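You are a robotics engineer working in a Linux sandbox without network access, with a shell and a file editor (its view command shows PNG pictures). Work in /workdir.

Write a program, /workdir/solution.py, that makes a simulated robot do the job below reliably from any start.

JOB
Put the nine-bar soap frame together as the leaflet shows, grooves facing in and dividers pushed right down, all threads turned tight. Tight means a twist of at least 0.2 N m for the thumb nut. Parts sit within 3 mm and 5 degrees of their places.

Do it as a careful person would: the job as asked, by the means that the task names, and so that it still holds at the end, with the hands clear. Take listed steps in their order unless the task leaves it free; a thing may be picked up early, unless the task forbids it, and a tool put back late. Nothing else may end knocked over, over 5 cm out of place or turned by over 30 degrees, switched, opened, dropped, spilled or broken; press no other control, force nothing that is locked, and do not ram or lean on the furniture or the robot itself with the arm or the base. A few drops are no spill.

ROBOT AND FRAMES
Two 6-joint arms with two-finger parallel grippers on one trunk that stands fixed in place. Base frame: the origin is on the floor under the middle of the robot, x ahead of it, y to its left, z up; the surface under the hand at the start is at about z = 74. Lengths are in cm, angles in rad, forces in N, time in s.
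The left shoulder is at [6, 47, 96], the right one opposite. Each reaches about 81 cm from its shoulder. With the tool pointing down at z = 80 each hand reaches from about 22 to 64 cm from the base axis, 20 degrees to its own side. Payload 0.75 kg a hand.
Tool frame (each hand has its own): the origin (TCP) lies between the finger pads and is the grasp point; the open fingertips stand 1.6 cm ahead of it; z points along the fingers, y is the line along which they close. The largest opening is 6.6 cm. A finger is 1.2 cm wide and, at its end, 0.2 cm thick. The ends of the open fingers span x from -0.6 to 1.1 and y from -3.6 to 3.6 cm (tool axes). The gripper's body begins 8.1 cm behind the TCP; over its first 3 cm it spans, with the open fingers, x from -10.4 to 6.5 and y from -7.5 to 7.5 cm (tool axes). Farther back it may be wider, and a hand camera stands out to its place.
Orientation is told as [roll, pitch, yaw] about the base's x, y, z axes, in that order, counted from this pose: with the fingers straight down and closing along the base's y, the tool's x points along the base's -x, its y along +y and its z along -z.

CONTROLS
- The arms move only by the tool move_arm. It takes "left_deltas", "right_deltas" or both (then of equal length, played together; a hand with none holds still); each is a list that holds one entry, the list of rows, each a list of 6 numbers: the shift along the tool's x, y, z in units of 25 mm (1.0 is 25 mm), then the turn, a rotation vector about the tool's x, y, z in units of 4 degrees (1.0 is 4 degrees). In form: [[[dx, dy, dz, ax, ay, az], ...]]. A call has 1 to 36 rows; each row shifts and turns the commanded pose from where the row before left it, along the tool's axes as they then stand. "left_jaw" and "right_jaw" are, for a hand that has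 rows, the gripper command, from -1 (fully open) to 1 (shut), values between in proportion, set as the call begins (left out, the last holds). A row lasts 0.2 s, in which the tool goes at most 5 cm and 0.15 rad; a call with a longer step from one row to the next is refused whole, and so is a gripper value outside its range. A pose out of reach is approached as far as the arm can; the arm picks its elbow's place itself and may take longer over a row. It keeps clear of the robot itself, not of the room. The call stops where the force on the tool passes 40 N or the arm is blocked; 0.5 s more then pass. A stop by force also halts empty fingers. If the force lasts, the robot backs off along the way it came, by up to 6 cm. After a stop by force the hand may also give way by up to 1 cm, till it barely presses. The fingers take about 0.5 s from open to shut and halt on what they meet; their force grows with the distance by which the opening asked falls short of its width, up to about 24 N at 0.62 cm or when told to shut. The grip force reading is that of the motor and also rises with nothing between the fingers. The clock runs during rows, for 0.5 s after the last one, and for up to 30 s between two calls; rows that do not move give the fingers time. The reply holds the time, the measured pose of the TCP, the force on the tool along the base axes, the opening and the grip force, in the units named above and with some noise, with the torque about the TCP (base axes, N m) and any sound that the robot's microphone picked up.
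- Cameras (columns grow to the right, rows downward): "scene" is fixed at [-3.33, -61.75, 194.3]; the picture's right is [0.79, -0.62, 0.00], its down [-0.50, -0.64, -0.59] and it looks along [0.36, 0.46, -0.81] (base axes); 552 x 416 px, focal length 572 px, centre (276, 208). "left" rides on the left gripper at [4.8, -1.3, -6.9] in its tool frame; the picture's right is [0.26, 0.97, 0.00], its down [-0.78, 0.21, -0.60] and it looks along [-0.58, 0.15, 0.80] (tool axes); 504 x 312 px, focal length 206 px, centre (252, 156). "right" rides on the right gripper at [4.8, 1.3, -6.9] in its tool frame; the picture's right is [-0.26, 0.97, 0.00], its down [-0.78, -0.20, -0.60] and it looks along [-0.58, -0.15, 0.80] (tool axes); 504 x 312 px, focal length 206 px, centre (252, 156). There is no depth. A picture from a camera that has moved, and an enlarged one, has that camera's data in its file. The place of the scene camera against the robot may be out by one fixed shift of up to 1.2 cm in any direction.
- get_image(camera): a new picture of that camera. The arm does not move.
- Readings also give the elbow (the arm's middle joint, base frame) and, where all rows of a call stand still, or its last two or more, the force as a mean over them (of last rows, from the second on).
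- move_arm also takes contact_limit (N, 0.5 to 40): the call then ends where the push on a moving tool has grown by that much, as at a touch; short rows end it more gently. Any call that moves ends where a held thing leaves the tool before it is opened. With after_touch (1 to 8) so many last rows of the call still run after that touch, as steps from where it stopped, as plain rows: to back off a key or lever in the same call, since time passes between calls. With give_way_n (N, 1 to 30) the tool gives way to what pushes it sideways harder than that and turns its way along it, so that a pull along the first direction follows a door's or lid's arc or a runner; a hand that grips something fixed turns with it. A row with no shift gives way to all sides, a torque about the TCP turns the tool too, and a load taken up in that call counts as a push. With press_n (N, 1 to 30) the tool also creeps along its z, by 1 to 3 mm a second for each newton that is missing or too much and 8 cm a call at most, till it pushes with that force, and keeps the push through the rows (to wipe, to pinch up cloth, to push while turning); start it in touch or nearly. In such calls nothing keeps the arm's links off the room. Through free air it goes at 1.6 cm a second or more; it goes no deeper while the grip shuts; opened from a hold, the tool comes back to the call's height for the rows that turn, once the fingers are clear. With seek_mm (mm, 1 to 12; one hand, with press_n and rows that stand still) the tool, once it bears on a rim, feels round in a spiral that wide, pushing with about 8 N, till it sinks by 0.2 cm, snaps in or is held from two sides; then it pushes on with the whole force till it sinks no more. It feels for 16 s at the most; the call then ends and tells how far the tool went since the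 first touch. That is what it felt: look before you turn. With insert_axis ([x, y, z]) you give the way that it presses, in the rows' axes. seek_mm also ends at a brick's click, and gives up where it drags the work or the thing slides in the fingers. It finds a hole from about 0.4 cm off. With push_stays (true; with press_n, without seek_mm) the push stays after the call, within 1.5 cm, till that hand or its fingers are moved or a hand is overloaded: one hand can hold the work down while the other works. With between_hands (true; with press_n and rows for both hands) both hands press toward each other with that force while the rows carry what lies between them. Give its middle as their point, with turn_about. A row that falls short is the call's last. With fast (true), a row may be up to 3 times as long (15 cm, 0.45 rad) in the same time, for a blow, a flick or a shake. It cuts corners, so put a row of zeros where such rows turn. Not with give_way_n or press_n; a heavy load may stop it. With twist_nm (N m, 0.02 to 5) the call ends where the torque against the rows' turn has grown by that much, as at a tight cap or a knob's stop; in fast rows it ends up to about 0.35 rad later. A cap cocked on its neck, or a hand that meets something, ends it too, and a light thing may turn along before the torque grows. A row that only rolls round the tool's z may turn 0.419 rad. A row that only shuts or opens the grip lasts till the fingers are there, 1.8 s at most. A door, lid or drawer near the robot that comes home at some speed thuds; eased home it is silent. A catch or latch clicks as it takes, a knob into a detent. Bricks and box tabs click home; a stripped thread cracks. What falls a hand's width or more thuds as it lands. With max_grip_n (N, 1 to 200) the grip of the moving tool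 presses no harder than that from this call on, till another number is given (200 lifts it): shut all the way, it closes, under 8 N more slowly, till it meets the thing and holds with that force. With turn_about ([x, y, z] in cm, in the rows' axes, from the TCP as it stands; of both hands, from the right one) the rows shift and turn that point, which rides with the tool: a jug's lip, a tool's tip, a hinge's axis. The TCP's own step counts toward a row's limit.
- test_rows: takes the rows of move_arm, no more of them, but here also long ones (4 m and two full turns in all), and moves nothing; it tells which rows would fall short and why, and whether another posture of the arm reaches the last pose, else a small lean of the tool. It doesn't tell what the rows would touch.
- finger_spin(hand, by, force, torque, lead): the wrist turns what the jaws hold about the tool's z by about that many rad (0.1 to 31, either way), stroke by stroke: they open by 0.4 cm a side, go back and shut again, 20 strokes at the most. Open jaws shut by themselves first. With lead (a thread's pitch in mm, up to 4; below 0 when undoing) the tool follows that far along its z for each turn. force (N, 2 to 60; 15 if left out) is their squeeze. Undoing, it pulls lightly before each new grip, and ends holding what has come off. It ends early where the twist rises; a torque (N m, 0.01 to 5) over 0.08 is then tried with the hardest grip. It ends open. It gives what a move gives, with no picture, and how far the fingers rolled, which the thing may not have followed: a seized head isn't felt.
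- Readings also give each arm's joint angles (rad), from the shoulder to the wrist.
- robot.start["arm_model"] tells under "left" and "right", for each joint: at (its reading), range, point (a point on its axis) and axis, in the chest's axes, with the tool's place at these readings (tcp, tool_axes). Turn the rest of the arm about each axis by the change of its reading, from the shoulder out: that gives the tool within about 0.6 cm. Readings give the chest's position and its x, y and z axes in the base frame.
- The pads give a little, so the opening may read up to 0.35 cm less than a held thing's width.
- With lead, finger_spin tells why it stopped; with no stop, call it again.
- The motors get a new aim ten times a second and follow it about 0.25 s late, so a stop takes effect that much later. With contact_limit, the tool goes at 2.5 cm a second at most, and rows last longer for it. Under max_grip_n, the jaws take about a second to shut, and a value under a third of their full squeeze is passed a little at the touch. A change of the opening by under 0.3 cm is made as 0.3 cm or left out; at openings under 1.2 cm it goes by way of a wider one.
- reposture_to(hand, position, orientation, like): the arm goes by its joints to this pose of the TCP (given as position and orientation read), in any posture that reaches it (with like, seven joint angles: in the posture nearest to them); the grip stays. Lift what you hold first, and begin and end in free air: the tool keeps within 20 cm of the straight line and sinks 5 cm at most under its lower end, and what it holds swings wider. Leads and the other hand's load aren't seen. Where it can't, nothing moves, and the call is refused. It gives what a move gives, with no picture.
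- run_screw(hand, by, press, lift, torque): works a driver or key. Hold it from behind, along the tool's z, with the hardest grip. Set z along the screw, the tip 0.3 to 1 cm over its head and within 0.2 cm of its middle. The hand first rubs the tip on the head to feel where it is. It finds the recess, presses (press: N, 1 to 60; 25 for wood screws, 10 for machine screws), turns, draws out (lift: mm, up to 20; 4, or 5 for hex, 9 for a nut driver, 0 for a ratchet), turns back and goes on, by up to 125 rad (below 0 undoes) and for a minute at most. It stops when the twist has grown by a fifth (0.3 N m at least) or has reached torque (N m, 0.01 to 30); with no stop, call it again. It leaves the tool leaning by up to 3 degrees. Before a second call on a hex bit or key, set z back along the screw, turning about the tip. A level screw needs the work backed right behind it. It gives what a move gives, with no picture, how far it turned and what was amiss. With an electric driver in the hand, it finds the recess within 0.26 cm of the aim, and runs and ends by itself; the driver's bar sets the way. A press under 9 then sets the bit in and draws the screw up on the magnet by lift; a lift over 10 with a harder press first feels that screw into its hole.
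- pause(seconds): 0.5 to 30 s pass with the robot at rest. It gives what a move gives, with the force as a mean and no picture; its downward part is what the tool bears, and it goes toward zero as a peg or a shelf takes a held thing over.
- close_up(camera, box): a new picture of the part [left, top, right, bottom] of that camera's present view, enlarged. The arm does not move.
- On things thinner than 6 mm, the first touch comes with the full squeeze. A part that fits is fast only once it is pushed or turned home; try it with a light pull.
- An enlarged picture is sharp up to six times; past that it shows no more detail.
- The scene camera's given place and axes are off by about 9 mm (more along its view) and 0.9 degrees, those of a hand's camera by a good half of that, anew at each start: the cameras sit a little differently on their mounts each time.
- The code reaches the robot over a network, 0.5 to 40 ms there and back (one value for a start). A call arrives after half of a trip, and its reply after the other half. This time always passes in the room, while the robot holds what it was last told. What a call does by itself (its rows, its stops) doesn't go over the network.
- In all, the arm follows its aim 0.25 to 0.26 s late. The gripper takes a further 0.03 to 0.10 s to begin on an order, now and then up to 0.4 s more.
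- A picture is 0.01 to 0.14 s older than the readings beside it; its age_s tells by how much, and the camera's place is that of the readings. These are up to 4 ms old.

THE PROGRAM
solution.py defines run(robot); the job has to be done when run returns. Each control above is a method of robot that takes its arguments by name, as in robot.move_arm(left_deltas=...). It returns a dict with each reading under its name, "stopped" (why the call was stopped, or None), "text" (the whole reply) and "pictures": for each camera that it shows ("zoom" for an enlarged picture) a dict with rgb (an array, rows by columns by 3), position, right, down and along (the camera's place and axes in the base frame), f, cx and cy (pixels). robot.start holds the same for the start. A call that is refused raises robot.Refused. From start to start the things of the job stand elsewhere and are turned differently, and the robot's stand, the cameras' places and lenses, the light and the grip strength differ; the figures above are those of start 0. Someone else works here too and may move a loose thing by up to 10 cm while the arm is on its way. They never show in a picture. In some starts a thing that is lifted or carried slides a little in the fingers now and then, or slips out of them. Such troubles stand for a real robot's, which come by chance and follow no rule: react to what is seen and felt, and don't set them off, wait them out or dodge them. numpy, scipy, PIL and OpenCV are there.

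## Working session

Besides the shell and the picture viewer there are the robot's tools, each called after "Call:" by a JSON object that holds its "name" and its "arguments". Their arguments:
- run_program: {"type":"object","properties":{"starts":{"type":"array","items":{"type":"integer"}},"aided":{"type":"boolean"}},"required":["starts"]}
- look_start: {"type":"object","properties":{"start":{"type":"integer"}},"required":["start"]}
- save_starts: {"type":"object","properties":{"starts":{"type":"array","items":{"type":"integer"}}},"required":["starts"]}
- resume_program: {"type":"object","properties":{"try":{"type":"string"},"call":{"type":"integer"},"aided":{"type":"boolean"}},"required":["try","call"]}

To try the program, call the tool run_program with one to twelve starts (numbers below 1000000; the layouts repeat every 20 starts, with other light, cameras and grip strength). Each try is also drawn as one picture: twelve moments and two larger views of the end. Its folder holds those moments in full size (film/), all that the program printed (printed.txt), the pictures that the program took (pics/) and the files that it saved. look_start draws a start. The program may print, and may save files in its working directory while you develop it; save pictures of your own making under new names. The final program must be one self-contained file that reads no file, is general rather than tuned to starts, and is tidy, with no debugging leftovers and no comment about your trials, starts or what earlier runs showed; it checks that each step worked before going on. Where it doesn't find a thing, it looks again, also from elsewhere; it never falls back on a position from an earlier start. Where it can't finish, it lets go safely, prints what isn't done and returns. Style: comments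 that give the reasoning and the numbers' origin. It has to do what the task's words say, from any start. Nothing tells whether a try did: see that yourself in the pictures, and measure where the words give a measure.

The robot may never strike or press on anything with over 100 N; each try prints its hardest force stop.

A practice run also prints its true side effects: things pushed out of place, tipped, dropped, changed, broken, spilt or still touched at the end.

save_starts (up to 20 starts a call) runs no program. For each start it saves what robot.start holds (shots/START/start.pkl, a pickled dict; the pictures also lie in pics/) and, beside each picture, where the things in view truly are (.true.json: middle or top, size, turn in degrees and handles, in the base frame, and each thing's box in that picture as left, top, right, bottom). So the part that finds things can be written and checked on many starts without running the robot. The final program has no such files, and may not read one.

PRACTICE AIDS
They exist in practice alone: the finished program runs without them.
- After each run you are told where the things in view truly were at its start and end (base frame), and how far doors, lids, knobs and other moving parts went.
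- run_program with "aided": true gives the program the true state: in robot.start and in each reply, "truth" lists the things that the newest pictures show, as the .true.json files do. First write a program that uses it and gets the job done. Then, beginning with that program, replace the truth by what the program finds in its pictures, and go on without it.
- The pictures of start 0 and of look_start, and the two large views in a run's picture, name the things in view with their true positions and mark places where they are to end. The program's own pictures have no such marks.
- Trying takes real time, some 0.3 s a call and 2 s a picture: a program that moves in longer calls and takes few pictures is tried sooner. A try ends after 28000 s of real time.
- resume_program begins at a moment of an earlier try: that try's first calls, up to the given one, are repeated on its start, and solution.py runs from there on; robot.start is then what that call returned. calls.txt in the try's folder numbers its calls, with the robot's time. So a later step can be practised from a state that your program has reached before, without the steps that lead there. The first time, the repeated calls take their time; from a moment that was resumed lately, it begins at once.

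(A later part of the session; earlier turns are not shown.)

```bash
cd /workdir && cat src/g_grasp.py src/h_hands.py
```

```text
# ---------------------------------------------------------------------------------------------
# Grips, and the places where the parts belong
# ---------------------------------------------------------------------------------------------

TIP = 1.55          # the fingertips, where the V-shaped fingers bear, lie this far ahead of the TCP
TIP_X = 0.35        # and the middle of their edge this far toward the camera

# Seats in the base's frame. Each wall's grooves (its +y) face the middle.
SEATS = {
    'side': [flat(0, -STUD_Y, PLATE_TOP), flat(0, STUD_Y, PLATE_TOP, np.pi)],
    'end': [flat(END_X, 0, PLATE_TOP, np.pi / 2), flat(-END_X, 0, PLATE_TOP, -np.pi / 2)],
    'long divider': [flat(0, y, FLOOR_TOP) for y in span(LONG_Y)],
    'cross divider': [flat(x, 0, FLOOR_TOP, np.pi / 2) for x in span(CROSS_X)],
    'bar': [flat(0, y, POST_TOP) for y in span(STUD_Y)],
    'nut': [flat(x, y, BAR_TOP) for x in span(STUD_X) for y in span(STUD_Y)]}
# How far over its seat a part's foot meets the posts, grooves or studs that guide it.
ENTRY = {'side': 4.6, 'end': 4.6, 'long divider': 4.2, 'cross divider': 4.2, 'bar': 2.6, 'nut': 1.4}
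# Where a part can stand on the frame, as it is by then, to be passed from one arm to the other.
RELAYS = {
    'side': [flat(0, y, FLOOR_TOP, yaw) for y in (0, 3, -3) for yaw in (0, np.pi)],
    'end': [flat(0, y, FLOOR_TOP, yaw * DEG) for yaw in (0, 40, 140, 180, 220, 320) for y in ((0,) if yaw % 180 else (0, 3, -3))],
    'bar': [flat(0, y, POST_TOP) for y in (0, 3, -3)],
    'nut': [flat(x, y, BAR_TOP) for x in (0, 4, -4, 7, -7) for y in span(STUD_Y)]}


def alike(kind, T):
    """The poses in which a part looks and works the same as in this one, without turning it over."""
    count = {'side': 1, 'end': 1, 'nut': 12}.get(kind, 2)
    return [T @ flat(0, 0, 0, 2 * np.pi * k / count) for k in range(count)]


class Grip:
    """A way to hold a part: the hand's pose in the part's frame, the width held, and how awkward it is."""

    def __init__(self, tip, toward, closing, lean, width, cost):
        axes = np.array([np.cross(closing, toward), closing, toward]).T @ turn(Y * lean)
        # Leaning lowers one corner of the fingertips' edge, which is 1.2 cm wide.
        self.T = pose(tip - 0.6 * abs(np.sin(lean)) * toward - axes @ (TIP_X, 0, TIP), axes)
        self.toward, self.width, self.cost = toward, width, cost + (lean / (15 * DEG)) ** 2
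        self.opening = min(width + 1.4, WIDEST)

    def as_measured(self, T):
        grip = copy.copy(self)
        grip.T = T
        return grip

    def bodies(self, by, width):
        """Hand and fingers in the part's frame, so many cm short of the grip and open to a width."""
        T = self.backed(by)
        return [Body('hand', T), Body('finger+', T @ pose(width / 2 * Y)), Body('finger-', T @ pose(-width / 2 * Y))]

    def backed(self, by):
        """The hand's pose so many cm short of the grip."""
        return shifted(self.T, -by * self.toward)


def make_grips(kind):
    length, thick, tall = SHAPES[kind].size
    leans = np.array([0, 8, -8, 16, -16, 23, -23, 30, -30]) * DEG
    grips = []
    if kind == 'nut':
        for angle, lean in itertools.product(np.arange(15, 360, 30) * DEG, np.r_[leans, np.array([40, -40, 50, -50]) * DEG]):
            grips.append(Grip(0.55 * Z, -Z, turn(Z * angle) @ Y, lean, 2.6, 0))
    elif kind == 'base':
        for sx, sy, flip, lean in itertools.product((1, -1), (1, -1), (1, -1), leans):
            grips += [Grip(np.array([11.8 * sx, 7.83 * sy, 4.5]), -Z, flip * Y, lean, 3.04, 0),
                      Grip(np.array([11.8 * sx, 7.1 * sy, 4.5]), -Z, flip * X, lean, 1.41, 0)]
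        grips = [grip for grip in grips if gap(grip.bodies(0.0, grip.width + 0.8), [Body('base')]) > 0.25]
    else:
        offsets = [s for s in np.arange(-9, 10) if abs(s) < length / 2 - 1.8]
        for s, lean, flip in itertools.product(offsets, leans, (1, -1)):
            # Far from the middle, the part's weight turns it between the fingertips.
            cost = (s / 3.0) ** 2
            grips.append(Grip(np.array([s, 0, 0.25 if kind == 'bar' else tall - 1.9]), -Z, flip * Y, lean, thick, cost))
            if kind == 'bar':
                # Where a bar leans on something, the lower finger has less room over the table.
                grips.append(Grip(np.array([s, 0, 0.68]), -Z, flip * Y, lean, thick, cost + 2.0))
                # And the hand may have no room to lean all the way with it.
                for R in [turn(X * roll * DEG) for roll in (13, -13) if abs(s) <= 5 and abs(lean) < 0.3]:
                    grips.append(Grip(np.array([s, 0, 0.5]), R @ -Z, R @ Y * flip, lean, thick + 0.1, cost + 3.0))
            # A part that lies on its side is taken edge to edge. It turns more easily there, being thin.
            for side in (1, -1) if abs(s) <= 4 else ():
                depth = thick / 2 - min(0.2 + 0.1 * thick, 0.6 * thick)
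                for own in (lean, 1.4 * lean) if abs(lean) > 29 * DEG else (lean,):
                    grips.append(Grip(np.array([s, side * depth, tall / 2]), side * Y, flip * Z, own, tall, 3 * cost))
                # A wall is thick enough for one fingertip to be higher than the other, which adds 3 cm of reach.
                for R in [turn(X * roll * DEG) for roll in (8, -8) if kind in WALLS and abs(s) <= 2]:
                    grips.append(Grip(np.array([s, side * 0.05, tall / 2]), side * R @ Y, flip * R @ Z, lean, tall, 3 * cost + 5.0))
            # A plate that stands on its head is taken by its foot.
            if abs(s) <= 4 and kind != 'bar':
                grips.append(Grip(np.array([s, 0, 1.9]), Z, flip * Y, lean, thick, cost))
    return sorted(grips, key=lambda grip: grip.cost)


GRIPS = {kind: make_grips(kind) for kind in (*SEATS, 'base')}
# Poses in the air, between the arms, at which a part can change hands and so be turned by a quarter of a roll.
MEETINGS = {kind: [flat(x, y, TABLE_Z + 22, yaw) @ rolled(kind, roll) for x, y, yaw, roll in itertools.product(
    (30, 36), (0, 8, -8), np.arange(0, 360, 30) * DEG, np.array([45, -45, 135, -135]) * DEG)] for kind in SEATS}


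# ---------------------------------------------------------------------------------------------
# Handling: choosing grips, taking parts, passing them on, setting them down
# ---------------------------------------------------------------------------------------------

NUDGED = doubt((0.12, 0.12, 0.02), (0.2, 0.1, 0.5))     # a thing at rest may have been brushed against
SHOVED = doubt((0.8, 0.8, 0.05), (3.0, 0.3, 4.0))        # or pushed; a plate may lean over in its slot
LEVEL = np.array([1, 1, 0, 0, 0, 1])
IN_HAND = doubt((0.04, 0.02, 0.04), (1.5, 1.0, 0.5))    # about the fingertips; a plate rocks between them
SLID = doubt((0.5, 0.05, 0.5), (4.0, 8.0, 2.0))
DOUBTFUL = 0.62     # with less support than this, a wider search is worth trying

Plan = collections.namedtuple('Plan', 'cost part arm grip start goal', defaults=[None] * 5)
NO_PLAN = Plan(np.inf)


def fingertips(arm):
    return arm.hand.T @ pose((TIP_X, 0, TIP))


def level_frame(body):
    return flat(*body.middle, yaw_of(body.T))


def strain(arm, T):
    """How badly a hand pose suits the arm: 0 well within reach, infinite out of it. What went wrong before counts too."""
    q = arm.joints_for(T)
    if arm.margin(q) < 0.06:
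        return np.inf
    failed = sum(np.exp(-np.sum((step_between(T, U) / doubt(3.0, 15.0)) ** 2)) for U in arm.failures)
    return (max(0.95 - q[2], 0) / 0.2) ** 2 + 0.03 * q[5] ** 2 + 3.0 * failed


class Hands(Finder):
    def holder(self, part):
        return next((arm for arm in self.arms if arm.held is part), None)

    def slack_of(self, body):
        """How little and how much a body may have moved unnoticed, and in which frame that is told."""
        if self.holder(body):
            return IN_HAND, SLID, fingertips(self.holder(body))
        return (0.3 * NUDGED * LEVEL, SHOVED * LEVEL, body.T) if body is self.base else (NUDGED, SHOVED, level_frame(body))

    def judge(self, views, body, first=1.0):
        """Finds a body that may have moved a little or, failing that, more. Gives its support, or None if it isn't seen.

        The base is checked in the same way each time, since all the work is aimed by it.
        """
        base, before = self.base, self.belief.saved()

        def attempt(slacks):
            self.belief.restore(before)
            for thing, slack in slacks.items():
                self.belief.loosen(thing, slack, frame=self.slack_of(thing)[2])
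            return self.fit(views, list(slacks)), slacks, self.belief.saved()

        def worth(seen):
            return sum(own.share + own.weakest for own in seen.values())

        seen, slacks, state = attempt({thing: first * self.slack_of(thing)[0] for thing in (base, body)})
        for thing in list(slacks):
            if thing in seen and seen[thing].worth < DOUBTFUL + 0.1 and (thing is body or seen[thing].count > 60):
                wider = attempt(slacks | {thing: self.slack_of(thing)[1]})
                if wider[0].keys() == seen.keys() and worth(wider[0]) > worth(seen) + 0.15:
                    self.note('wider', thing, np.array(seen[thing]), np.array(wider[0][thing]))
                    seen, slacks, state = wider
        self.belief.restore(state if body not in seen or seen[body].fits else before)
        self.note('judged', {thing: np.array(own) for thing, own in seen.items()})
        if body is not base and base in seen and seen[base].count > 150 and seen[base].share < 0.4:
            raise Lost(base)
        return seen[body] if body in seen and seen[body].fits else None

    def shown(self, camera, points):
        """Those of the points that are in a camera's view and not behind an arm."""
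        lens = self.lenses[camera]
        pixels = lens.project(points)
        depth = apply(inverse(camera.T), points)[:, 2]
        arms = [body for arm in self.arms for body in (arm.fingers if arm.camera is camera else arm.bodies)]
        return points[lens.inside(pixels) & (depth > 2.0) & (lens.cast(pixels, arms)[0] > depth - 0.3)]

    def pictures_of(self, body):
        """A close picture of a body and what lies round and under it, from every camera that sees it."""
        own, views = body.shape.points, []
        points = apply(body.T, np.vstack([own, own + np.sign(own - body.shape.middle) * (1.5, 1.0, 0) - 3.0 * Z]))
        for camera in self.cameras:
            shown = self.shown(camera, points)
            views += filter(None, [self.picture(camera, shown)] if len(shown) > 0.05 * len(points) else [])
        for view in views:
            view.stance = self.stance()
        return views

    def measure(self, body, first=1.0):
        return self.judge(self.pictures_of(body), body, first)

    def find_in_hand(self, arm):
        """Tries every way in which a part can have turned or slid between the fingertips, against all cameras."""
        part, pivot = arm.held, Body('carrier', pose((TIP_X, 0, TIP)), arm.hand)
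        around = pivot.at + (part.shape.size[0] / 2 + 2) * np.r_[np.eye(3), -np.eye(3)]
        views = [self.picture(camera) for camera in (arm.camera, self.other(arm).camera)] + [self.picture(self.scene_camera, around)]
        views = list(filter(None, views))
        part.hand_to(pivot)
        steps, trials = grid((2.0, 0.4), 0, (1.6, 0.4), 0, (7.5 * DEG, 1.5 * DEG), 0), []
        for angle in np.arange(-60, 61, 15) * DEG:
            pivot.local = pose((TIP_X, 0, TIP), turn(Y * angle))
            merits = self.merits(views, [part], pivot, steps, 0.25)
            trials.append((merits.max(), pivot.local @ step_pose(steps[merits.argmax()])))
        self.note('in hand', np.array([trial[0] for trial in trials]))
        merit, found = max(trials, key=lambda trial: trial[0])
        pivot.local = found if merit > 0.3 else pose((TIP_X, 0, TIP))
        part.hand_to(arm.hand)
        slides = grid((part.shape.size[0] / 2, 0.25), 0, 0, 0, 0, 0)
        merits = self.merits(views, [part], part, slides, 0.25)
        if merits.max() > max(merit, 0.3) + 0.05:
            part.local = part.local @ step_pose(slides[merits.argmax()])
        self.belief.reset(part, 0.5 * SLID, fingertips(arm))

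    def measure_held(self, arm, first=1.0):
        part = arm.held
        self.check_hold(arm)
        seen = self.measure(part, first)
        if not seen or seen.worth < DOUBTFUL:
            before = self.belief.saved()
            self.find_in_hand(arm)
            again = self.measure(part, 0.0)
            if not seen and not again:
                raise Lost(part)
            if not again or seen and again.worth < seen.worth + 0.05:
                self.belief.restore(before)
        arm.grip = arm.grip.as_measured(inverse(part.local))

    def room(self, arm, part, T, grip):
        """How much room the hand has when it comes to this grip on a part that is at T, or leaves it."""
        others = [body for body in self.obstacles if body is not part and body not in self.other(arm).bodies]
        return min(arm.gap_at(arm.joints_for(T @ U), others, grip.opening, loaded=False) for U in (grip.T, grip.backed(2.5)))

    def grips_at(self, arm, part, T):
        """The cost of each of a part's grips that the arm can reach, and lift, with the part at T."""
        costs = {}
        for grip in [arm.grip] if arm.held is part else GRIPS[part.kind]:
            U = T @ grip.T
            cost = strain(arm, U) if U[2, 2] < -0.5 else np.inf
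            if cost < np.inf:
                cost += 0.3 * strain(arm, shifted(U, 5 * Z))
            if cost < np.inf:
                costs[grip] = cost
        return costs

    def cheapest(self, starts, goals, arms):
        """The best plan to bring one of some (part, pose) starts to one of the goals, with one grip."""
        plans, sample_part = [], starts[0][0]
        for arm in [arm for arm in arms if self.holder(sample_part) in (None, arm)]:
            ends = [(U, self.grips_at(arm, sample_part, U)) for goal in goals for U in alike(sample_part.kind, goal)]
            for part, T in starts if any(costs for _, costs in ends) else ():
                for grip, cost in ({arm.grip: 0.0} if arm.held is part else self.grips_at(arm, part, T)).items():
                    plans += [Plan(grip.cost + cost + costs[grip], part, arm, grip, T, U) for U, costs in ends if grip in costs]
        rooms = {}

        def room(plan, T):
            if (plan.arm, plan.grip, id(T)) not in rooms:
                rooms[plan.arm, plan.grip, id(T)] = self.room(plan.arm, plan.part, T, plan.grip)
            return rooms[plan.arm, plan.grip, id(T)]

        # Where nothing else will do, a fingertip may come to rest on what lies next to the part.
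        for least, extra in ((0.1, 0.0), (-0.15, 5.0)):
            for plan in sorted(plans, key=cost_of):
                if (plan.arm.held is plan.part or room(plan, plan.start) > least) and room(plan, plan.goal) > 0.1:
                    return plan._replace(cost=plan.cost + extra)
        return NO_PLAN

    def meeting(self, part, goals):
        """A plan to lift a lying part and one to take it over in the air, with a grip that suits one of the goals."""
        options = []
        for giver in [arm for arm in self.arms if self.holder(part) in (None, arm)]:
            taker = self.other(giver)
            lifts = {giver.grip: 0.0} if giver.held is part else self.grips_at(giver, part, part.T)
            lifts = list(itertools.islice((grip for grip in sorted(lifts, key=lambda grip: grip.cost + lifts[grip])
                                           if giver.held is part or self.room(giver, part, part.T, grip) > -0.1), 16))
            onward = {}
            for U in [U for goal in goals for U in alike(part.kind, goal)] if lifts else ():
                for grip, cost in self.grips_at(taker, part, U).items():
                    onward[grip] = min(cost + grip.cost, onward.get(grip, np.inf))
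            for T in MEETINGS[part.kind] if onward else ():
                gives = [(grip.cost + strain(giver, T @ grip.T), grip) for grip in lifts if (T @ grip.T)[2, 2] < -0.3]
                takes = self.grips_at(taker, part, T) if min(gives, key=cost_of, default=NO_PLAN)[0] < np.inf else {}
                options += [(first + takes[grip] + onward[grip], giver, lift, grip, T)
                            for first, lift in gives if first < np.inf for grip in takes if grip in onward]
        apart = {}
        for cost, giver, lift, grip, T in sorted(options, key=cost_of):
            taker, stages = self.other(giver), ((0.0, grip.opening), (3.0, WIDEST))
            if (lift, grip) not in apart:
                apart[lift, grip] = all(gap(lift.bodies(0.0, lift.opening), grip.bodies(*stage)) > 0.8 for stage in stages)
            with posed([(giver, giver.joints_for(T @ lift.T), lift.opening)] if apart[lift, grip] else []):
                if apart[lift, grip] and all(taker.gap_at(taker.joints_for(T @ grip.backed(by)), giver.bodies, opening) > 0.7
                                             for by, opening in stages):
                    return Plan(cost, part, giver, lift, part.T, T), grip
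        return NO_PLAN, None

    def reach_for(self, arm, part, grip):
        """Brings the open fingers round a part, looking at it twice on the way."""
        planned, arm.goal = self.room(arm, part, part.T, grip), part.T @ grip.T
        self.travel(arm, arm.within_reach(part.T @ grip.backed(6.5)), {arm: WIDEST})
        for height in (3.2, 3.0):
            views = [self.picture(arm.camera)]
            if not self.judge(views, part) and not self.measure(part):
                raise Lost(part)
            if self.room(arm, part, part.T, grip) < min(planned, 0.15) - 0.1 or arm.margin(arm.joints_for(part.T @ grip.T)) < 0.02:
                raise Trouble(f'the {part.kind} lies otherwise than it seemed from afar')
            if not self.holder(part) and not self.orient(views, part, trust=3.0):
                raise Trouble(f'the {part.kind} has its grooves on the other side')
            self.line(arm, part.T @ grip.backed(height), widths={arm: WIDEST if height > 3.0 else grip.opening})
        self.settle(arm, part.T @ grip.backed(3.0), 0.2)
        self.line(arm, part.T @ grip.T, 1.0)
        self.settle(arm, part.T @ grip.T)
        if grip.width > 10 * part.shape.size[1]:
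            # A divider that lies flat is only 3 mm high: the fingertips have to rest on the table.
            self.line(arm, part.T @ grip.backed(-0.5), 0.5)

    def shut_on(self, arm, part, grip):
        self.jaws(arm, 0.0)
        self.note('shut', part.kind, arm.width, show(inverse(part.T @ grip.T) @ arm.hand.T))
        if not -0.35 < arm.width - grip.width < 0.3 or arm.width < 0.1:
            raise Trouble(f'the fingers shut to {arm.width:.1f} cm on the {part.kind}, which is {grip.width:.1f} cm thick')

    def take_hold(self, arm, part, grip):
        """From now on the part rides with the hand. The fingers have centred it and turned it square to them."""
        miss = step_between(part.T @ grip.T @ pose((TIP_X, 0, TIP)), fingertips(arm)) * (1, 0, 1, 0, 1, 0)
        part.parent, arm.held, arm.grip, arm.hold = arm.hand, part, grip, arm.width
        part.local = inverse(grip.T @ pose((TIP_X, 0, TIP)) @ step_pose(miss) @ pose((-TIP_X, 0, -TIP)))
        self.belief.reset(part, doubt((0.1, 0.04, 0.1), (2.0, 1.5, 1.0)), fingertips(arm))

    def pick(self, plan):
        arm, part = plan.arm, plan.part
        if arm.held is not part:
            self.reach_for(arm, part, plan.grip)
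            self.shut_on(arm, part, plan.grip)
            height = 6.0 if self.over_base(part.middle) else 3.5
            self.take_hold(arm, part, plan.grip)
            self.line(arm, arm.within_reach(shifted(arm.hand.T, height * Z)), 1.0)
        self.check_hold(arm)

    def has_slipped(self, arm):
        """Fingers that have lost their part shut further. A nut that turns from its corners to its flats takes 0.2 cm."""
        return arm.held and arm.width < max(arm.hold - 0.5, 0.08)

    def check_hold(self, arm):
        if self.has_slipped(arm):
            raise Lost(arm.held)

    def back_off(self, arm, opening, way=Z):
        """Opens the fingers a little, draws the hand clear and opens them fully."""
        self.jaws(arm, opening)
        self.line(arm, arm.within_reach(shifted(arm.hand.T, 3.0 * way)), 1.0)
        self.line(arm, arm.within_reach(shifted(arm.hand.T, 4.0 * way)), widths={arm: WIDEST})

    def let_go(self, arm, parent):
        part, arm.held = arm.held, None
        part.hand_to(parent)
        self.back_off(arm, arm.grip.opening)

    def hand_over(self, plan, goals):
        """Carries the held part to the meeting place, sees how it hangs by then, and has the other hand take it."""
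        giver, taker, part = plan.arm, self.other(plan.arm), plan.part
        self.travel(giver, plan.goal @ inverse(part.local))
        self.stand_by(taker, part.corners, [giver.hand.T])
        self.measure_held(giver)
        plan, grip = self.meeting(part, goals)
        if plan is NO_PLAN:
            raise Trouble(f'the {part.kind} hangs so that the other hand cannot take it')
        self.note('handover', giver.name, round(plan.cost, 1), show(plan.grip.T), show(grip.T), show(plan.goal))
        self.travel(giver, plan.goal @ inverse(part.local))
        self.reach_for(taker, part, grip)
        self.check_hold(giver)
        self.shut_on(taker, part, grip)
        away = -part.T[:3, :3] @ giver.grip.toward
        self.take_hold(taker, part, grip)
        giver.held = None
        self.back_off(giver, giver.grip.opening, away)
        self.park(giver)
        self.check_hold(taker)

    def stand_by(self, arm, points, working):
        """Places an arm's camera where it sees these points past the other arm, which is to work at the given poses."""
        other, target = self.other(arm), points.mean(0)
        ghosts = []
        for T in [*working, other.within_reach(shifted(working[-1], 7.0 * Z))]:
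            with posed([(other, other.joints_for(T), WIDEST)]):
                ghosts += [Body(body.kind, body.T) for body in other.bodies]
        lens = copy.copy(self.lenses[arm.camera])

        def worth(T):
            lens.camera = Body('camera', T @ arm.camera.local)
            depth = apply(inverse(lens.camera.T), points)[:, 2]
            pixels = lens.project(points)
            own = [Body(finger.kind, T @ finger.local) for finger in arm.fingers]
            shown = lens.cast(pixels, ghosts[:len(other.bodies)] + own)[0] > depth
            return np.mean(shown & lens.inside(pixels)) - depth.mean() / 100

        straight = np.arctan2(*(target - arm.mount.at)[1::-1])
        options = [(worth(arm.hand.T) + 0.12, None)] if arm.gap_at(arm.q, ghosts, table=False) > 2.0 else []
        for off, (distance, dip) in itertools.product((0, 0.5, -0.5, 1.0, -1.0), ((22, 42), (30, 40), (40, 38))):
            T = self.vantage(arm, target, distance, [sight(straight + off, dip * DEG)], ghosts)
            if T is not None:
                options.append((worth(T), T))
        for score, T in sorted(options, key=lambda option: -option[0]):
            path = T is not None and self.clear_way(arm, T, CLEARANCES[:1])
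            self.note('stand by', arm.name, round(score, 2), T is None or bool(path))
            if path:
                self.follow({arm: path}, {arm: WIDEST})
            if path or T is None:
                return
        self.park(arm)

    def carried_to(self, arm, T):
        """The hand's pose that brings the held part's foot to T. How a plate rocks between the fingers is left alone."""
        local = arm.held.local
        closing = local[1, :3] * np.sign(local[1, 1])
        rocked = np.arctan2(closing[2], closing[1]) * (arm.held.kind in PLATES and abs(closing[1]) > 0.9)
        return T @ inverse(local @ pose(rotation=turn(X * rocked)))

    def put_down(self, arm, T, parent):
        """Stands the held part on a level spot."""
        part, arm.goal = arm.held, self.carried_to(arm, T)
        self.travel(arm, arm.within_reach(self.carried_to(arm, shifted(T, 3.0 * Z))))
        self.stand_by(self.other(arm), apply(T, part.shape.corners), [arm.hand.T, self.carried_to(arm, T)])
        self.measure_held(arm)
        self.line(arm, self.carried_to(arm, shifted(T, 0.8 * Z)), 1.0)
        self.settle(arm, self.carried_to(arm, shifted(T, 0.8 * Z)), 0.15)
        self.line(arm, self.carried_to(arm, shifted(T, -0.25 * Z)), 0.5)
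        self.check_hold(arm)
        self.let_go(arm, parent)
        part.put(T)
        self.belief.reset(part, doubt((0.25, 0.25, 0.03), (0.5, 0.3, 2.0)), level_frame(part))
        if not self.measure(part):
            raise Lost(part)
        self.note('put down', part.kind, part.middle, truth_near(self, part))
```

```bash
cd /workdir && sed -n 1,330p src/i_job.py
```

```text
# ---------------------------------------------------------------------------------------------
# The job
# ---------------------------------------------------------------------------------------------

ORDER = ('side', 'end', 'long divider', 'cross divider', 'bar', 'nut')
OVERHANGS = (1.0, 2.0, 3.0)     # how far the base may stand over the table's edge and still lie level
NEAREST_WALL = 24.5     # the open fingers need this room between a wall and the robot's own platform
# Survey of each side: aimed at (x, y) on the table from this azimuth, dip and distance.
SURVEY = ((42, 42, 0.0, 70, 36), (46, 25, -0.5, 62, 36), (42, 0, -0.9, 55, 38), (40, 30, -2.2, 70, 34))
MOST_TRIES = 18      # clearing the base's way takes up to 8 steps; a step that fails counts twice
RELAY_COST = 4.0    # setting a part down and taking it anew counts as much as a lean of 30 degrees
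EASY_REACH = 57.0   # level distance from a shoulder at which the hand can still point straight down
MOST_TURN = 26 * DEG    # the base is left facing about the way it did
PITCH = 0.1         # the studs' thread, from how far a nut sinks in a turn
MOST_TURNING = 55.0     # a nut that is dropped on runs down in about 40 rad
TIGHT = 0.2         # N m, as asked for
WRIST_FRICTION = 0.04   # N m, what the last joint reads while it spins a free nut


class Job(Hands):
    def __init__(self, robot):
        super().__init__(robot)
        self.seated = {kind: [None] * len(SEATS[kind]) for kind in ORDER}
        self.tight, self.twists, self.first_yaw = [], {}, None
        self.surveys, self.searches = 0, 0

    def loose(self, *kinds):
        return [part for part in self.all_of(*kinds) if part not in self.seated[part.kind]]

    def view_from(self, arm, target, azimuth, dip, distance):
        T = self.vantage(arm, target, distance, [sight(azimuth + off, dip * DEG) for off in (0, 0.3, -0.3, 0.6, -0.6)])
        if T is None:
            return []
        self.travel(arm, T, {arm: WIDEST})
        return [self.picture(arm.camera)]

    def survey(self):
        """Looks the table over for whatever is missing, each time from other sides."""
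        turned, self.surveys = 0.7 * self.surveys, self.surveys + 1
        views = [self.picture(arm.camera) for arm in self.arms]
        for k, (x, y, azimuth, dip, distance) in enumerate(SURVEY):
            for arm in self.arms:
                views += self.view_from(arm, np.array([x, arm.side * y, TABLE_Z]), arm.side * (azimuth - turned), dip, distance)
            if k in (0, len(SURVEY) - 1):
                views.insert(0, self.picture(self.scene_camera))
        self.take_stock(views)
        self.note('found', self.missing())
        if self.missing(*FIXTURES):
            raise Trouble(f'the {self.missing(*FIXTURES)[0]} is nowhere to be seen')
        if self.front is None:
            self.find_front(views)
            self.first_yaw, self.backdrop = yaw_of(self.base.T), [Body('floor', flat(self.front, 0, TABLE_Z))]
            # The leaflet stands behind the racks. Nothing has to be done there, so the arms simply keep out.
            racks = self.all_of('long rack', 'short rack')
            self.keep_off[0].put(flat(self.front, 0, TABLE_Z))
            self.keep_off += [Body('leaflet', flat(self.front + 41.0, np.mean([rack.at[1] for rack in racks]), TABLE_Z))]

    def review(self, views, near):
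        """Checks the things round a spot against new pictures, and finds those anew that are no longer as they were."""
        def misfits(bodies, least):
            hits, count = self.tally(views, bodies)
            return count.sum() > least and hits.sum() < 0.5 * count.sum()

        self.take_in(views, self.things)
        for fixture in self.all_of(*FIXTURES):
            if norm(fixture.at - near) < 30 and misfits(self.with_load(fixture), 150):
                self.refind(views, fixture)
        for part in self.loose(*ORDER):
            if not self.holder(part) and gap([part], [Body('nut', pose(near))], enough=15.0) < 15 and misfits([part], 40):
                self.note('gone', part)
                self.drop(part)
        self.take_stock(views)

    def relocate(self, lost):
        """Looks for a thing that isn't where it was, from close by and from several sides."""
        near, views = lost.middle * (1, 1, 0) + (TABLE_Z + 1) * Z, []
        if lost.kind in ORDER:
            self.seated[lost.kind] = [None if part is lost else part for part in self.seated[lost.kind]]
            self.drop(lost)
        arms = sorted(self.arms, key=lambda arm: (arm.held is not None, norm(arm.mount.at - near)))
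        self.park(arms[1])
        self.searches += 1
        for arm, offs, distance in ((arms[0], (0.0, 1.2, -1.2), 29), (arms[1], (0.0,), 38), (arms[0], (2.4, -2.4), 33)):
            straight = np.arctan2(*(near - arm.mount.at)[1::-1]) + 0.4 * np.sin(2 * self.searches)
            for off in offs if not arm.held else ():
                views += self.view_from(arm, near, straight + off, 65 if arm is arms[0] else 45, distance)
            self.park(arm)
            views += filter(None, [self.picture(self.scene_camera, near + 22 * np.array([X, Y, -X, -Y]))])
            self.review(views, near)
            self.note('relocated', lost, self.missing())
            if not self.missing(lost.kind):
                return

    def way_of_base(self, T):
        """Stand-ins for the base along its straight way to a pose."""
        start = self.base.T
        turning = wrap(yaw_of(T) - yaw_of(start))
        return [Body('base', flat(*(start[:3, 3] + share * (T[:3, 3] - start[:3, 3])), yaw_of(start) + share * turning))
                for share in np.linspace(0, 1, int(norm(T[:3, 3] - start[:3, 3]) / 1.5) + 2)[1:]]

    def remoteness(self, T):
        """How awkward it would be to reach all seats with the base at a pose, on the scale of a grip's cost.

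        Beyond EASY_REACH the hand has to lean, and can only do so along the part that it holds.
        A divider can't be set down on the way, so it falls to the arm on its rack's side.
        """
        total = 0.0
        for kind, seats in SEATS.items():
            racks = [rack for rack in self.all_of(*SLOTS) if kind == SLOTS[rack.kind][0][0]]
            arms = [min(self.arms, key=lambda arm: norm(arm.mount.at - rack.at)) for rack in racks] or self.arms
            for seat in seats:
                along, across = np.abs([apply(inverse(T @ seat), arm.mount.at)[:2] for arm in arms]).T
                if kind == 'nut':
                    along, across = np.hypot(along, across), 0 * across
                short = along - np.sqrt(np.maximum(EASY_REACH ** 2 - across ** 2, 0)) + 3 * np.maximum(across - EASY_REACH, 0)
                total += (max(short.min(), 0) / (4.0 if kind == 'nut' else 5.7)) ** 2
        return total

    def place_for_base(self):
        """The best place at the table's front to which the base can slide, and the loose parts in its way."""
        base, square = self.base, yaw_of(self.base.T) - wrap(yaw_of(self.base.T), np.pi / 2)
        fixed = self.all_of(*SLOTS)
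        room = min(gap([base], fixed) - 0.2, 0.9)
        places = []
        for y, off, overhang in itertools.product(base.at[1] + np.arange(-10, 11), np.arange(-25, 26, 5) * DEG, OVERHANGS):
            T = flat(0, y, TABLE_Z, square + off)
            T = shifted(T, (self.front - overhang - apply(T, base.shape.corners)[:, 0].min()) * X)
            T = shifted(T, max(NEAREST_WALL - min((T @ seat)[0, 3] for seat in SEATS['side'] + SEATS['end']), 0) * X)
            if abs(wrap(square + off - self.first_yaw)) < MOST_TURN:
                places.append((self.remoteness(T) + 4 * abs(off) + 0.1 * abs(y) + 1.0 * (overhang - OVERHANGS[0]), T))
        best = self.remoteness(base.T) - 2.0, None, []
        for cost, T in sorted(places, key=cost_of):
            if cost < best[0] and gap([Body('base', T)], fixed) > room and gap(self.way_of_base(T), fixed) > room:
                in_way = [part for part in self.loose(*ORDER) if gap(self.way_of_base(T), [part], enough=1.5) < 1.2]
                cost += sum(0.5 if part.kind == 'nut' else 1.5 for part in in_way)
                best = min(best, (cost, T, in_way), key=cost_of)
        return best[1:]

    def free_spots(self, part, keep_clear):
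        """Level places where a part can wait: in its rack, or on the strip of table before the racks."""
        spots, racks = [], self.all_of('long rack', 'short rack')
        for rack in racks:
            spots += [rack.T @ flat(0, y, RACK_BOARD) @ HALF_TURN for kind, y in SLOTS[rack.kind] if kind == part.kind]
            if part.kind == 'bar' and rack.kind == 'long rack':
                spots += [rack.T @ flat(0, y, BAR_RAIL) for y in (-10.2, -6.2)]
            if part.kind == 'nut':
                spots += [rack.T @ flat(x, -9.0, RACK_BOARD) for x in np.arange(-7.0, 8.0, 3.5)]
            if part.kind in ('bar', 'nut'):
                spots += [flat(self.front + 3.5, rack.at[1] + y, TABLE_Z, np.pi / 2) for y in np.arange(-12.0, 13.0, 3.0)
                          if part.kind == 'nut' or abs(y) < 4]
        others = [body for body in self.things if body is not part and body not in racks] + keep_clear
        return [T for T in spots if gap([Body(part.kind, T)], others) > (2.0 if part.kind == 'nut' else 1.5) and (
            part.kind in PLATES or gap([Body(part.kind, shifted(T, 0.15 * Z))], racks) > (0.1 if T[2, 3] > TABLE_Z else 1.0))]

    def stow(self, part, keep_clear):
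        """Takes a loose part out of the way."""
        spots = sorted(self.free_spots(part, keep_clear), key=lambda T: norm(T[:3, 3] - part.at))
        # The nuts' place is by the right rack; one that waits on the left gives the left arm something within reach.
        plan = self.cheapest([(part, part.T)], [T for T in spots if T[1, 3] > self.base.at[1]][:4], self.arms)
        if plan.cost > 4.0:
            plan = self.cheapest([(part, part.T)], spots[:6], self.arms)
        if plan is NO_PLAN:
            return self.turn_upright([part], spots)
        self.pick(plan)
        self.put_down(plan.arm, plan.goal, None)

    def lay_down(self, arm):
        """The last resort: lowers the held part onto the nearest free piece of table, however it hangs, and lets go."""
        part, spots = arm.held, []
        lowest = pose(-np.r_[part.middle[:2], apply(part.T, part.shape.points)[:, 2].min()])
        for x, y, yaw in itertools.product(np.arange(4, 36, 3), np.arange(-54, 55, 3), np.arange(-90, 91, 45) * DEG):
            T = flat(self.front + x, y, TABLE_Z, yaw) @ lowest
            if apply(T, part.corners)[:, 0].min() > self.front + 2:
                spots.append((norm(apply(T, part.middle) - part.middle) + 5 * strain(arm, T @ arm.hand.T), T @ arm.hand.T))
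        for cost, T in sorted(spots, key=cost_of):
            if cost < np.inf and arm.gap_at(arm.joints_for(T), self.obstacles, WIDEST, table=False) > 1.0:
                self.travel(arm, arm.within_reach(shifted(T, 4.0 * Z)))
                self.line(arm, T, 0.7)
                return self.let_go(arm, None)
        raise Trouble(f'there is no free place to put the {part.kind}')

    def turn_upright(self, parts, goals):
        """Passes a part that no single grip can bring to a goal from one hand to the other."""
        if all((-self.holder(part).grip.toward[2] if self.holder(part) else part.T[2, 2]) < -0.5 for part in parts):
            # A part that stands on its head is passed twice; the first time only brings it onto its side.
            goals = [flat(33, 0, TABLE_Z + 15, yaw) @ rolled(parts[0].kind, roll)
                     for yaw, roll in itertools.product(np.arange(4) * 90 * DEG, span(90 * DEG))]
        plan = min((self.meeting(part, goals)[0] for part in parts), key=cost_of)
        if plan is NO_PLAN and self.holder(parts[0]):
            self.lay_down(self.holder(parts[0]))
            raise Lost(parts[0])
        if plan is NO_PLAN:
            raise Trouble(f'no hand can bring a {parts[0].kind} from where it lies to where it has to go', *parts)
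        self.pick(plan)
        self.hand_over(plan, goals)

    def grips_to_pull(self, goal):
        """A grip on a corner post for each hand, good both where the base is and at the goal; None if there is none."""
        base, options = self.base, []
        for arm in self.arms:
            there = self.grips_at(arm, base, goal)
            own = [(grip.cost + cost + there[grip] + 0.1 * ((base.T @ grip.T)[:3, 3] @ (1, -arm.side, 0)), grip)
                   for grip, cost in self.grips_at(arm, base, base.T).items() if grip in there]
            options.append([(cost, grip) for cost, grip in sorted(own, key=cost_of)[:24]
                            if all(self.room(arm, base, T, grip) > 0.1 for T in (base.T, goal))])
        for pair in sorted(itertools.product(*options), key=lambda pair: pair[0][0] + pair[1][0]):
            if gap(*(grip.bodies(0.0, WIDEST) for _, grip in pair)) > 1.5:
                return {arm: grip for arm, (_, grip) in zip(self.arms, pair)}
        return None

    def pull_base(self, last_goal):
        """Both hands take a corner post each and slide the base to the goal, or as far toward it as one grip allows."""
        base, (left, right) = self.base, self.arms
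        for goal in [stage.T for stage in reversed(self.way_of_base(last_goal))]:
            grips = self.grips_to_pull(goal)
            if grips:
                break
        else:
            raise Trouble('the hands cannot both reach the posts of the base')
        for arm, grip in grips.items():
            T, arm.goal = base.T @ grip.backed(6.0), base.T @ grip.T
            if arm is left:
                self.travel(arm, T, {arm: WIDEST})
            else:
                path = self.clear_way(arm, T) or self.park(arm) and self.clear_way(arm, T)
                if not path:
                    raise Trouble('the right arm has no clear way to the base')
                self.follow({arm: path}, {arm: WIDEST})
            if not self.judge([self.picture(arm.camera)], base) and not self.measure(base):
                raise Lost(base)
        for arm, grip in grips.items():
            self.line(arm, base.T @ grip.backed(3.0), widths={arm: grip.opening + 0.4})
            self.settle(arm, base.T @ grip.backed(3.0), 0.2)
        self.follow({arm: arm.path_to(base.T @ grip.T, 1.0) for arm, grip in grips.items()})
        for arm, grip in grips.items():
            self.settle(arm, base.T @ grip.T)
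            self.shut_on(arm, base, grip)
        holds = {arm: inverse(base.T) @ arm.hand.T for arm in self.arms}
        ends = np.array([hold[:3, 3] for hold in holds.values()])
        # The arms give some 2 cm under the pull, so their aims go on beyond the goal by what is still missing.
        aimed, missing = np.r_[base.at[:2], yaw_of(base.T)], np.ones(3)
        for _ in range(5):
            missing = np.r_[(goal[:3, 3] - base.at)[:2], wrap(yaw_of(goal) - yaw_of(base.T))]
            self.note('pull', missing, [arm.width for arm in self.arms])
            if norm(missing * (1, 1, 15)) < 0.6:
                break
            way = [flat(x, y, TABLE_Z, yaw) for x, y, yaw in aimed + np.outer(eased(int(norm(missing * (1, 1, 15))) + 4), missing)]
            stopped = self.play({arm: [arm.joints_for(T @ holds[arm]) for T in way] for arm in self.arms}, rest=2)
            aimed = aimed + missing
            a, b = left.hand.at - right.hand.at, ends[0] - ends[1]
            T = flat(0, 0, TABLE_Z, np.arctan2(a[1], a[0]) - np.arctan2(b[1], b[0]))
            base.put(shifted(T, ((left.hand.at + right.hand.at) / 2 - apply(T, ends.mean(0))) * (1, 1, 0)))
            if stopped or norm(aimed[:2] - base.at[:2]) > 7.0:
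                break
        self.play({arm: list(np.linspace(arm.aim, arm.q, 4)) for arm in self.arms})
        self.play({arm: [] for arm in self.arms}, {arm: grip.opening + 0.4 for arm, grip in grips.items()}, rest=3)
        self.follow({arm: arm.path_to(shifted(arm.hand.T, 6.0 * Z), 1.0) for arm in self.arms})
        self.play({arm: [] for arm in self.arms}, {arm: WIDEST for arm in self.arms}, rest=2)
        self.belief.reset(base, doubt((0.5, 0.5, 0.01), (0.02, 0.02, 2.0)))
        if not self.measure(base):
            raise Lost(base)
        self.note('base at', base.at, yaw_of(base.T) / DEG)

    def off_seat(self, part, seat):
        """How far each end of a part's foot is from its place, in the seat's axes."""
        ends = np.array([X, -X]) * (part.shape.size[0] / 2 if part.kind != 'nut' else 0)
        return apply(inverse(self.base.T @ seat) @ part.T, ends) - ends

    def over(self, arm, seat, height):
        """The hand's pose at which the held part hangs so high over a seat."""
        return self.carried_to(arm, self.base.T @ pose(height * Z) @ seat)

    def line_up(self, arm, seat):
        """Looks and corrects till the held part hangs level, 7 mm over its guides, and a new look changes nothing."""
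        part, height = arm.held, ENTRY[arm.held.kind] + 0.7
        self.belief.loosen(self.base, NUDGED * (1, 1, 0, 0, 0, 0.5))
        for _ in range(4):
            before = self.off_seat(part, seat)
            self.measure_held(arm)
            miss = self.off_seat(part, seat)
            self.note('over', part.kind, miss.ravel())
            if arm.margin(arm.joints_for(self.over(arm, seat, 0))) < 0 or self.room(arm, part, self.base.T @ seat, arm.grip) < -0.2:
                raise Trouble(f'the {part.kind} has turned in the fingers so that it cannot be put in')
            if np.abs(miss - before)[:, :2].max() < 0.15 and np.abs(miss - height * Z).max() < 0.5:
                break
            self.line(arm, self.over(arm, seat, height), 1.0)

    def enter(self, arm, seat):
        """Lowers the held part past the chamfers of its guides. Gives whether both its ends are seen to be in."""
        part, entry = arm.held, ENTRY[arm.held.kind]
        inside = entry - (0.45 if part.kind == 'nut' else 0.9)
        # The joints stick and slip by a millimetre, so the part only starts down while the readings have it in line.
        heights = [np.inf] * 3
        for _ in range(16):
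            miss = self.off_seat(part, seat)
            self.note('servo', miss.ravel())
            height, in_line = miss[:, 2].min(), np.abs(miss[:, :2]).max() < 0.09
            sinking = in_line or height < entry + 0.15
            heights = heights + [height] if sinking else [np.inf] * 3
            # Each step that is blocked adds to the push, so three of them are enough.
            if miss[:, 2].max() < inside or sinking and height > heights[-4] - 0.08:
                break
            self.follow({arm: [arm.joints_for(self.over(arm, seat, height - 0.5 if sinking else entry + 0.4))]})
        self.measure_held(arm, 2.5)
        miss = self.off_seat(part, seat)
        self.note('entered', miss.ravel())
        return miss[:, 2].max() < inside + 0.2 and np.ptp(miss[:, 2]) < 0.35 and np.abs(miss[:, :2]).max() < 0.3

    def push_home(self, arm, seat):
        """Lowers the held part along its guides and pushes it down. Gives whether it got there.

        If one end catches, the part turns between the fingertips and wedges, some 2 cm short and 0.5 cm to one side.
        """
        part = arm.held
        if part.kind == 'nut':
            self.line(arm, self.over(arm, seat, 0.5), 0.5)
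            return True
        # A wall is kept against its guides, since its foot clears the edge of the raised floor by only 0.5 mm.
        for outward in (0.06, 0.35) if part.kind in WALLS else (0.0,):
            aim = seat @ pose(-outward * Y)
            if outward > 0.1:
                self.line(arm, self.over(arm, aim, 0.9), 0.5)
            self.line(arm, self.over(arm, aim, -0.4), 0.7)
            if self.off_seat(part, seat)[:, 2].min() < 1.0:
                # The arm is a spring of 3 to 20 N per cm, by its posture: aiming 1.3 cm deeper is a firm, safe push.
                self.play({arm: [arm.joints_for(self.over(arm, aim, -depth)) for depth in (0.8, 1.3, 1.3, 1.3, 0.6, 0.0)]})
            self.note('down', self.off_seat(part, seat).ravel())
            if np.abs(self.off_seat(part, seat)).max() > 0.3:
```

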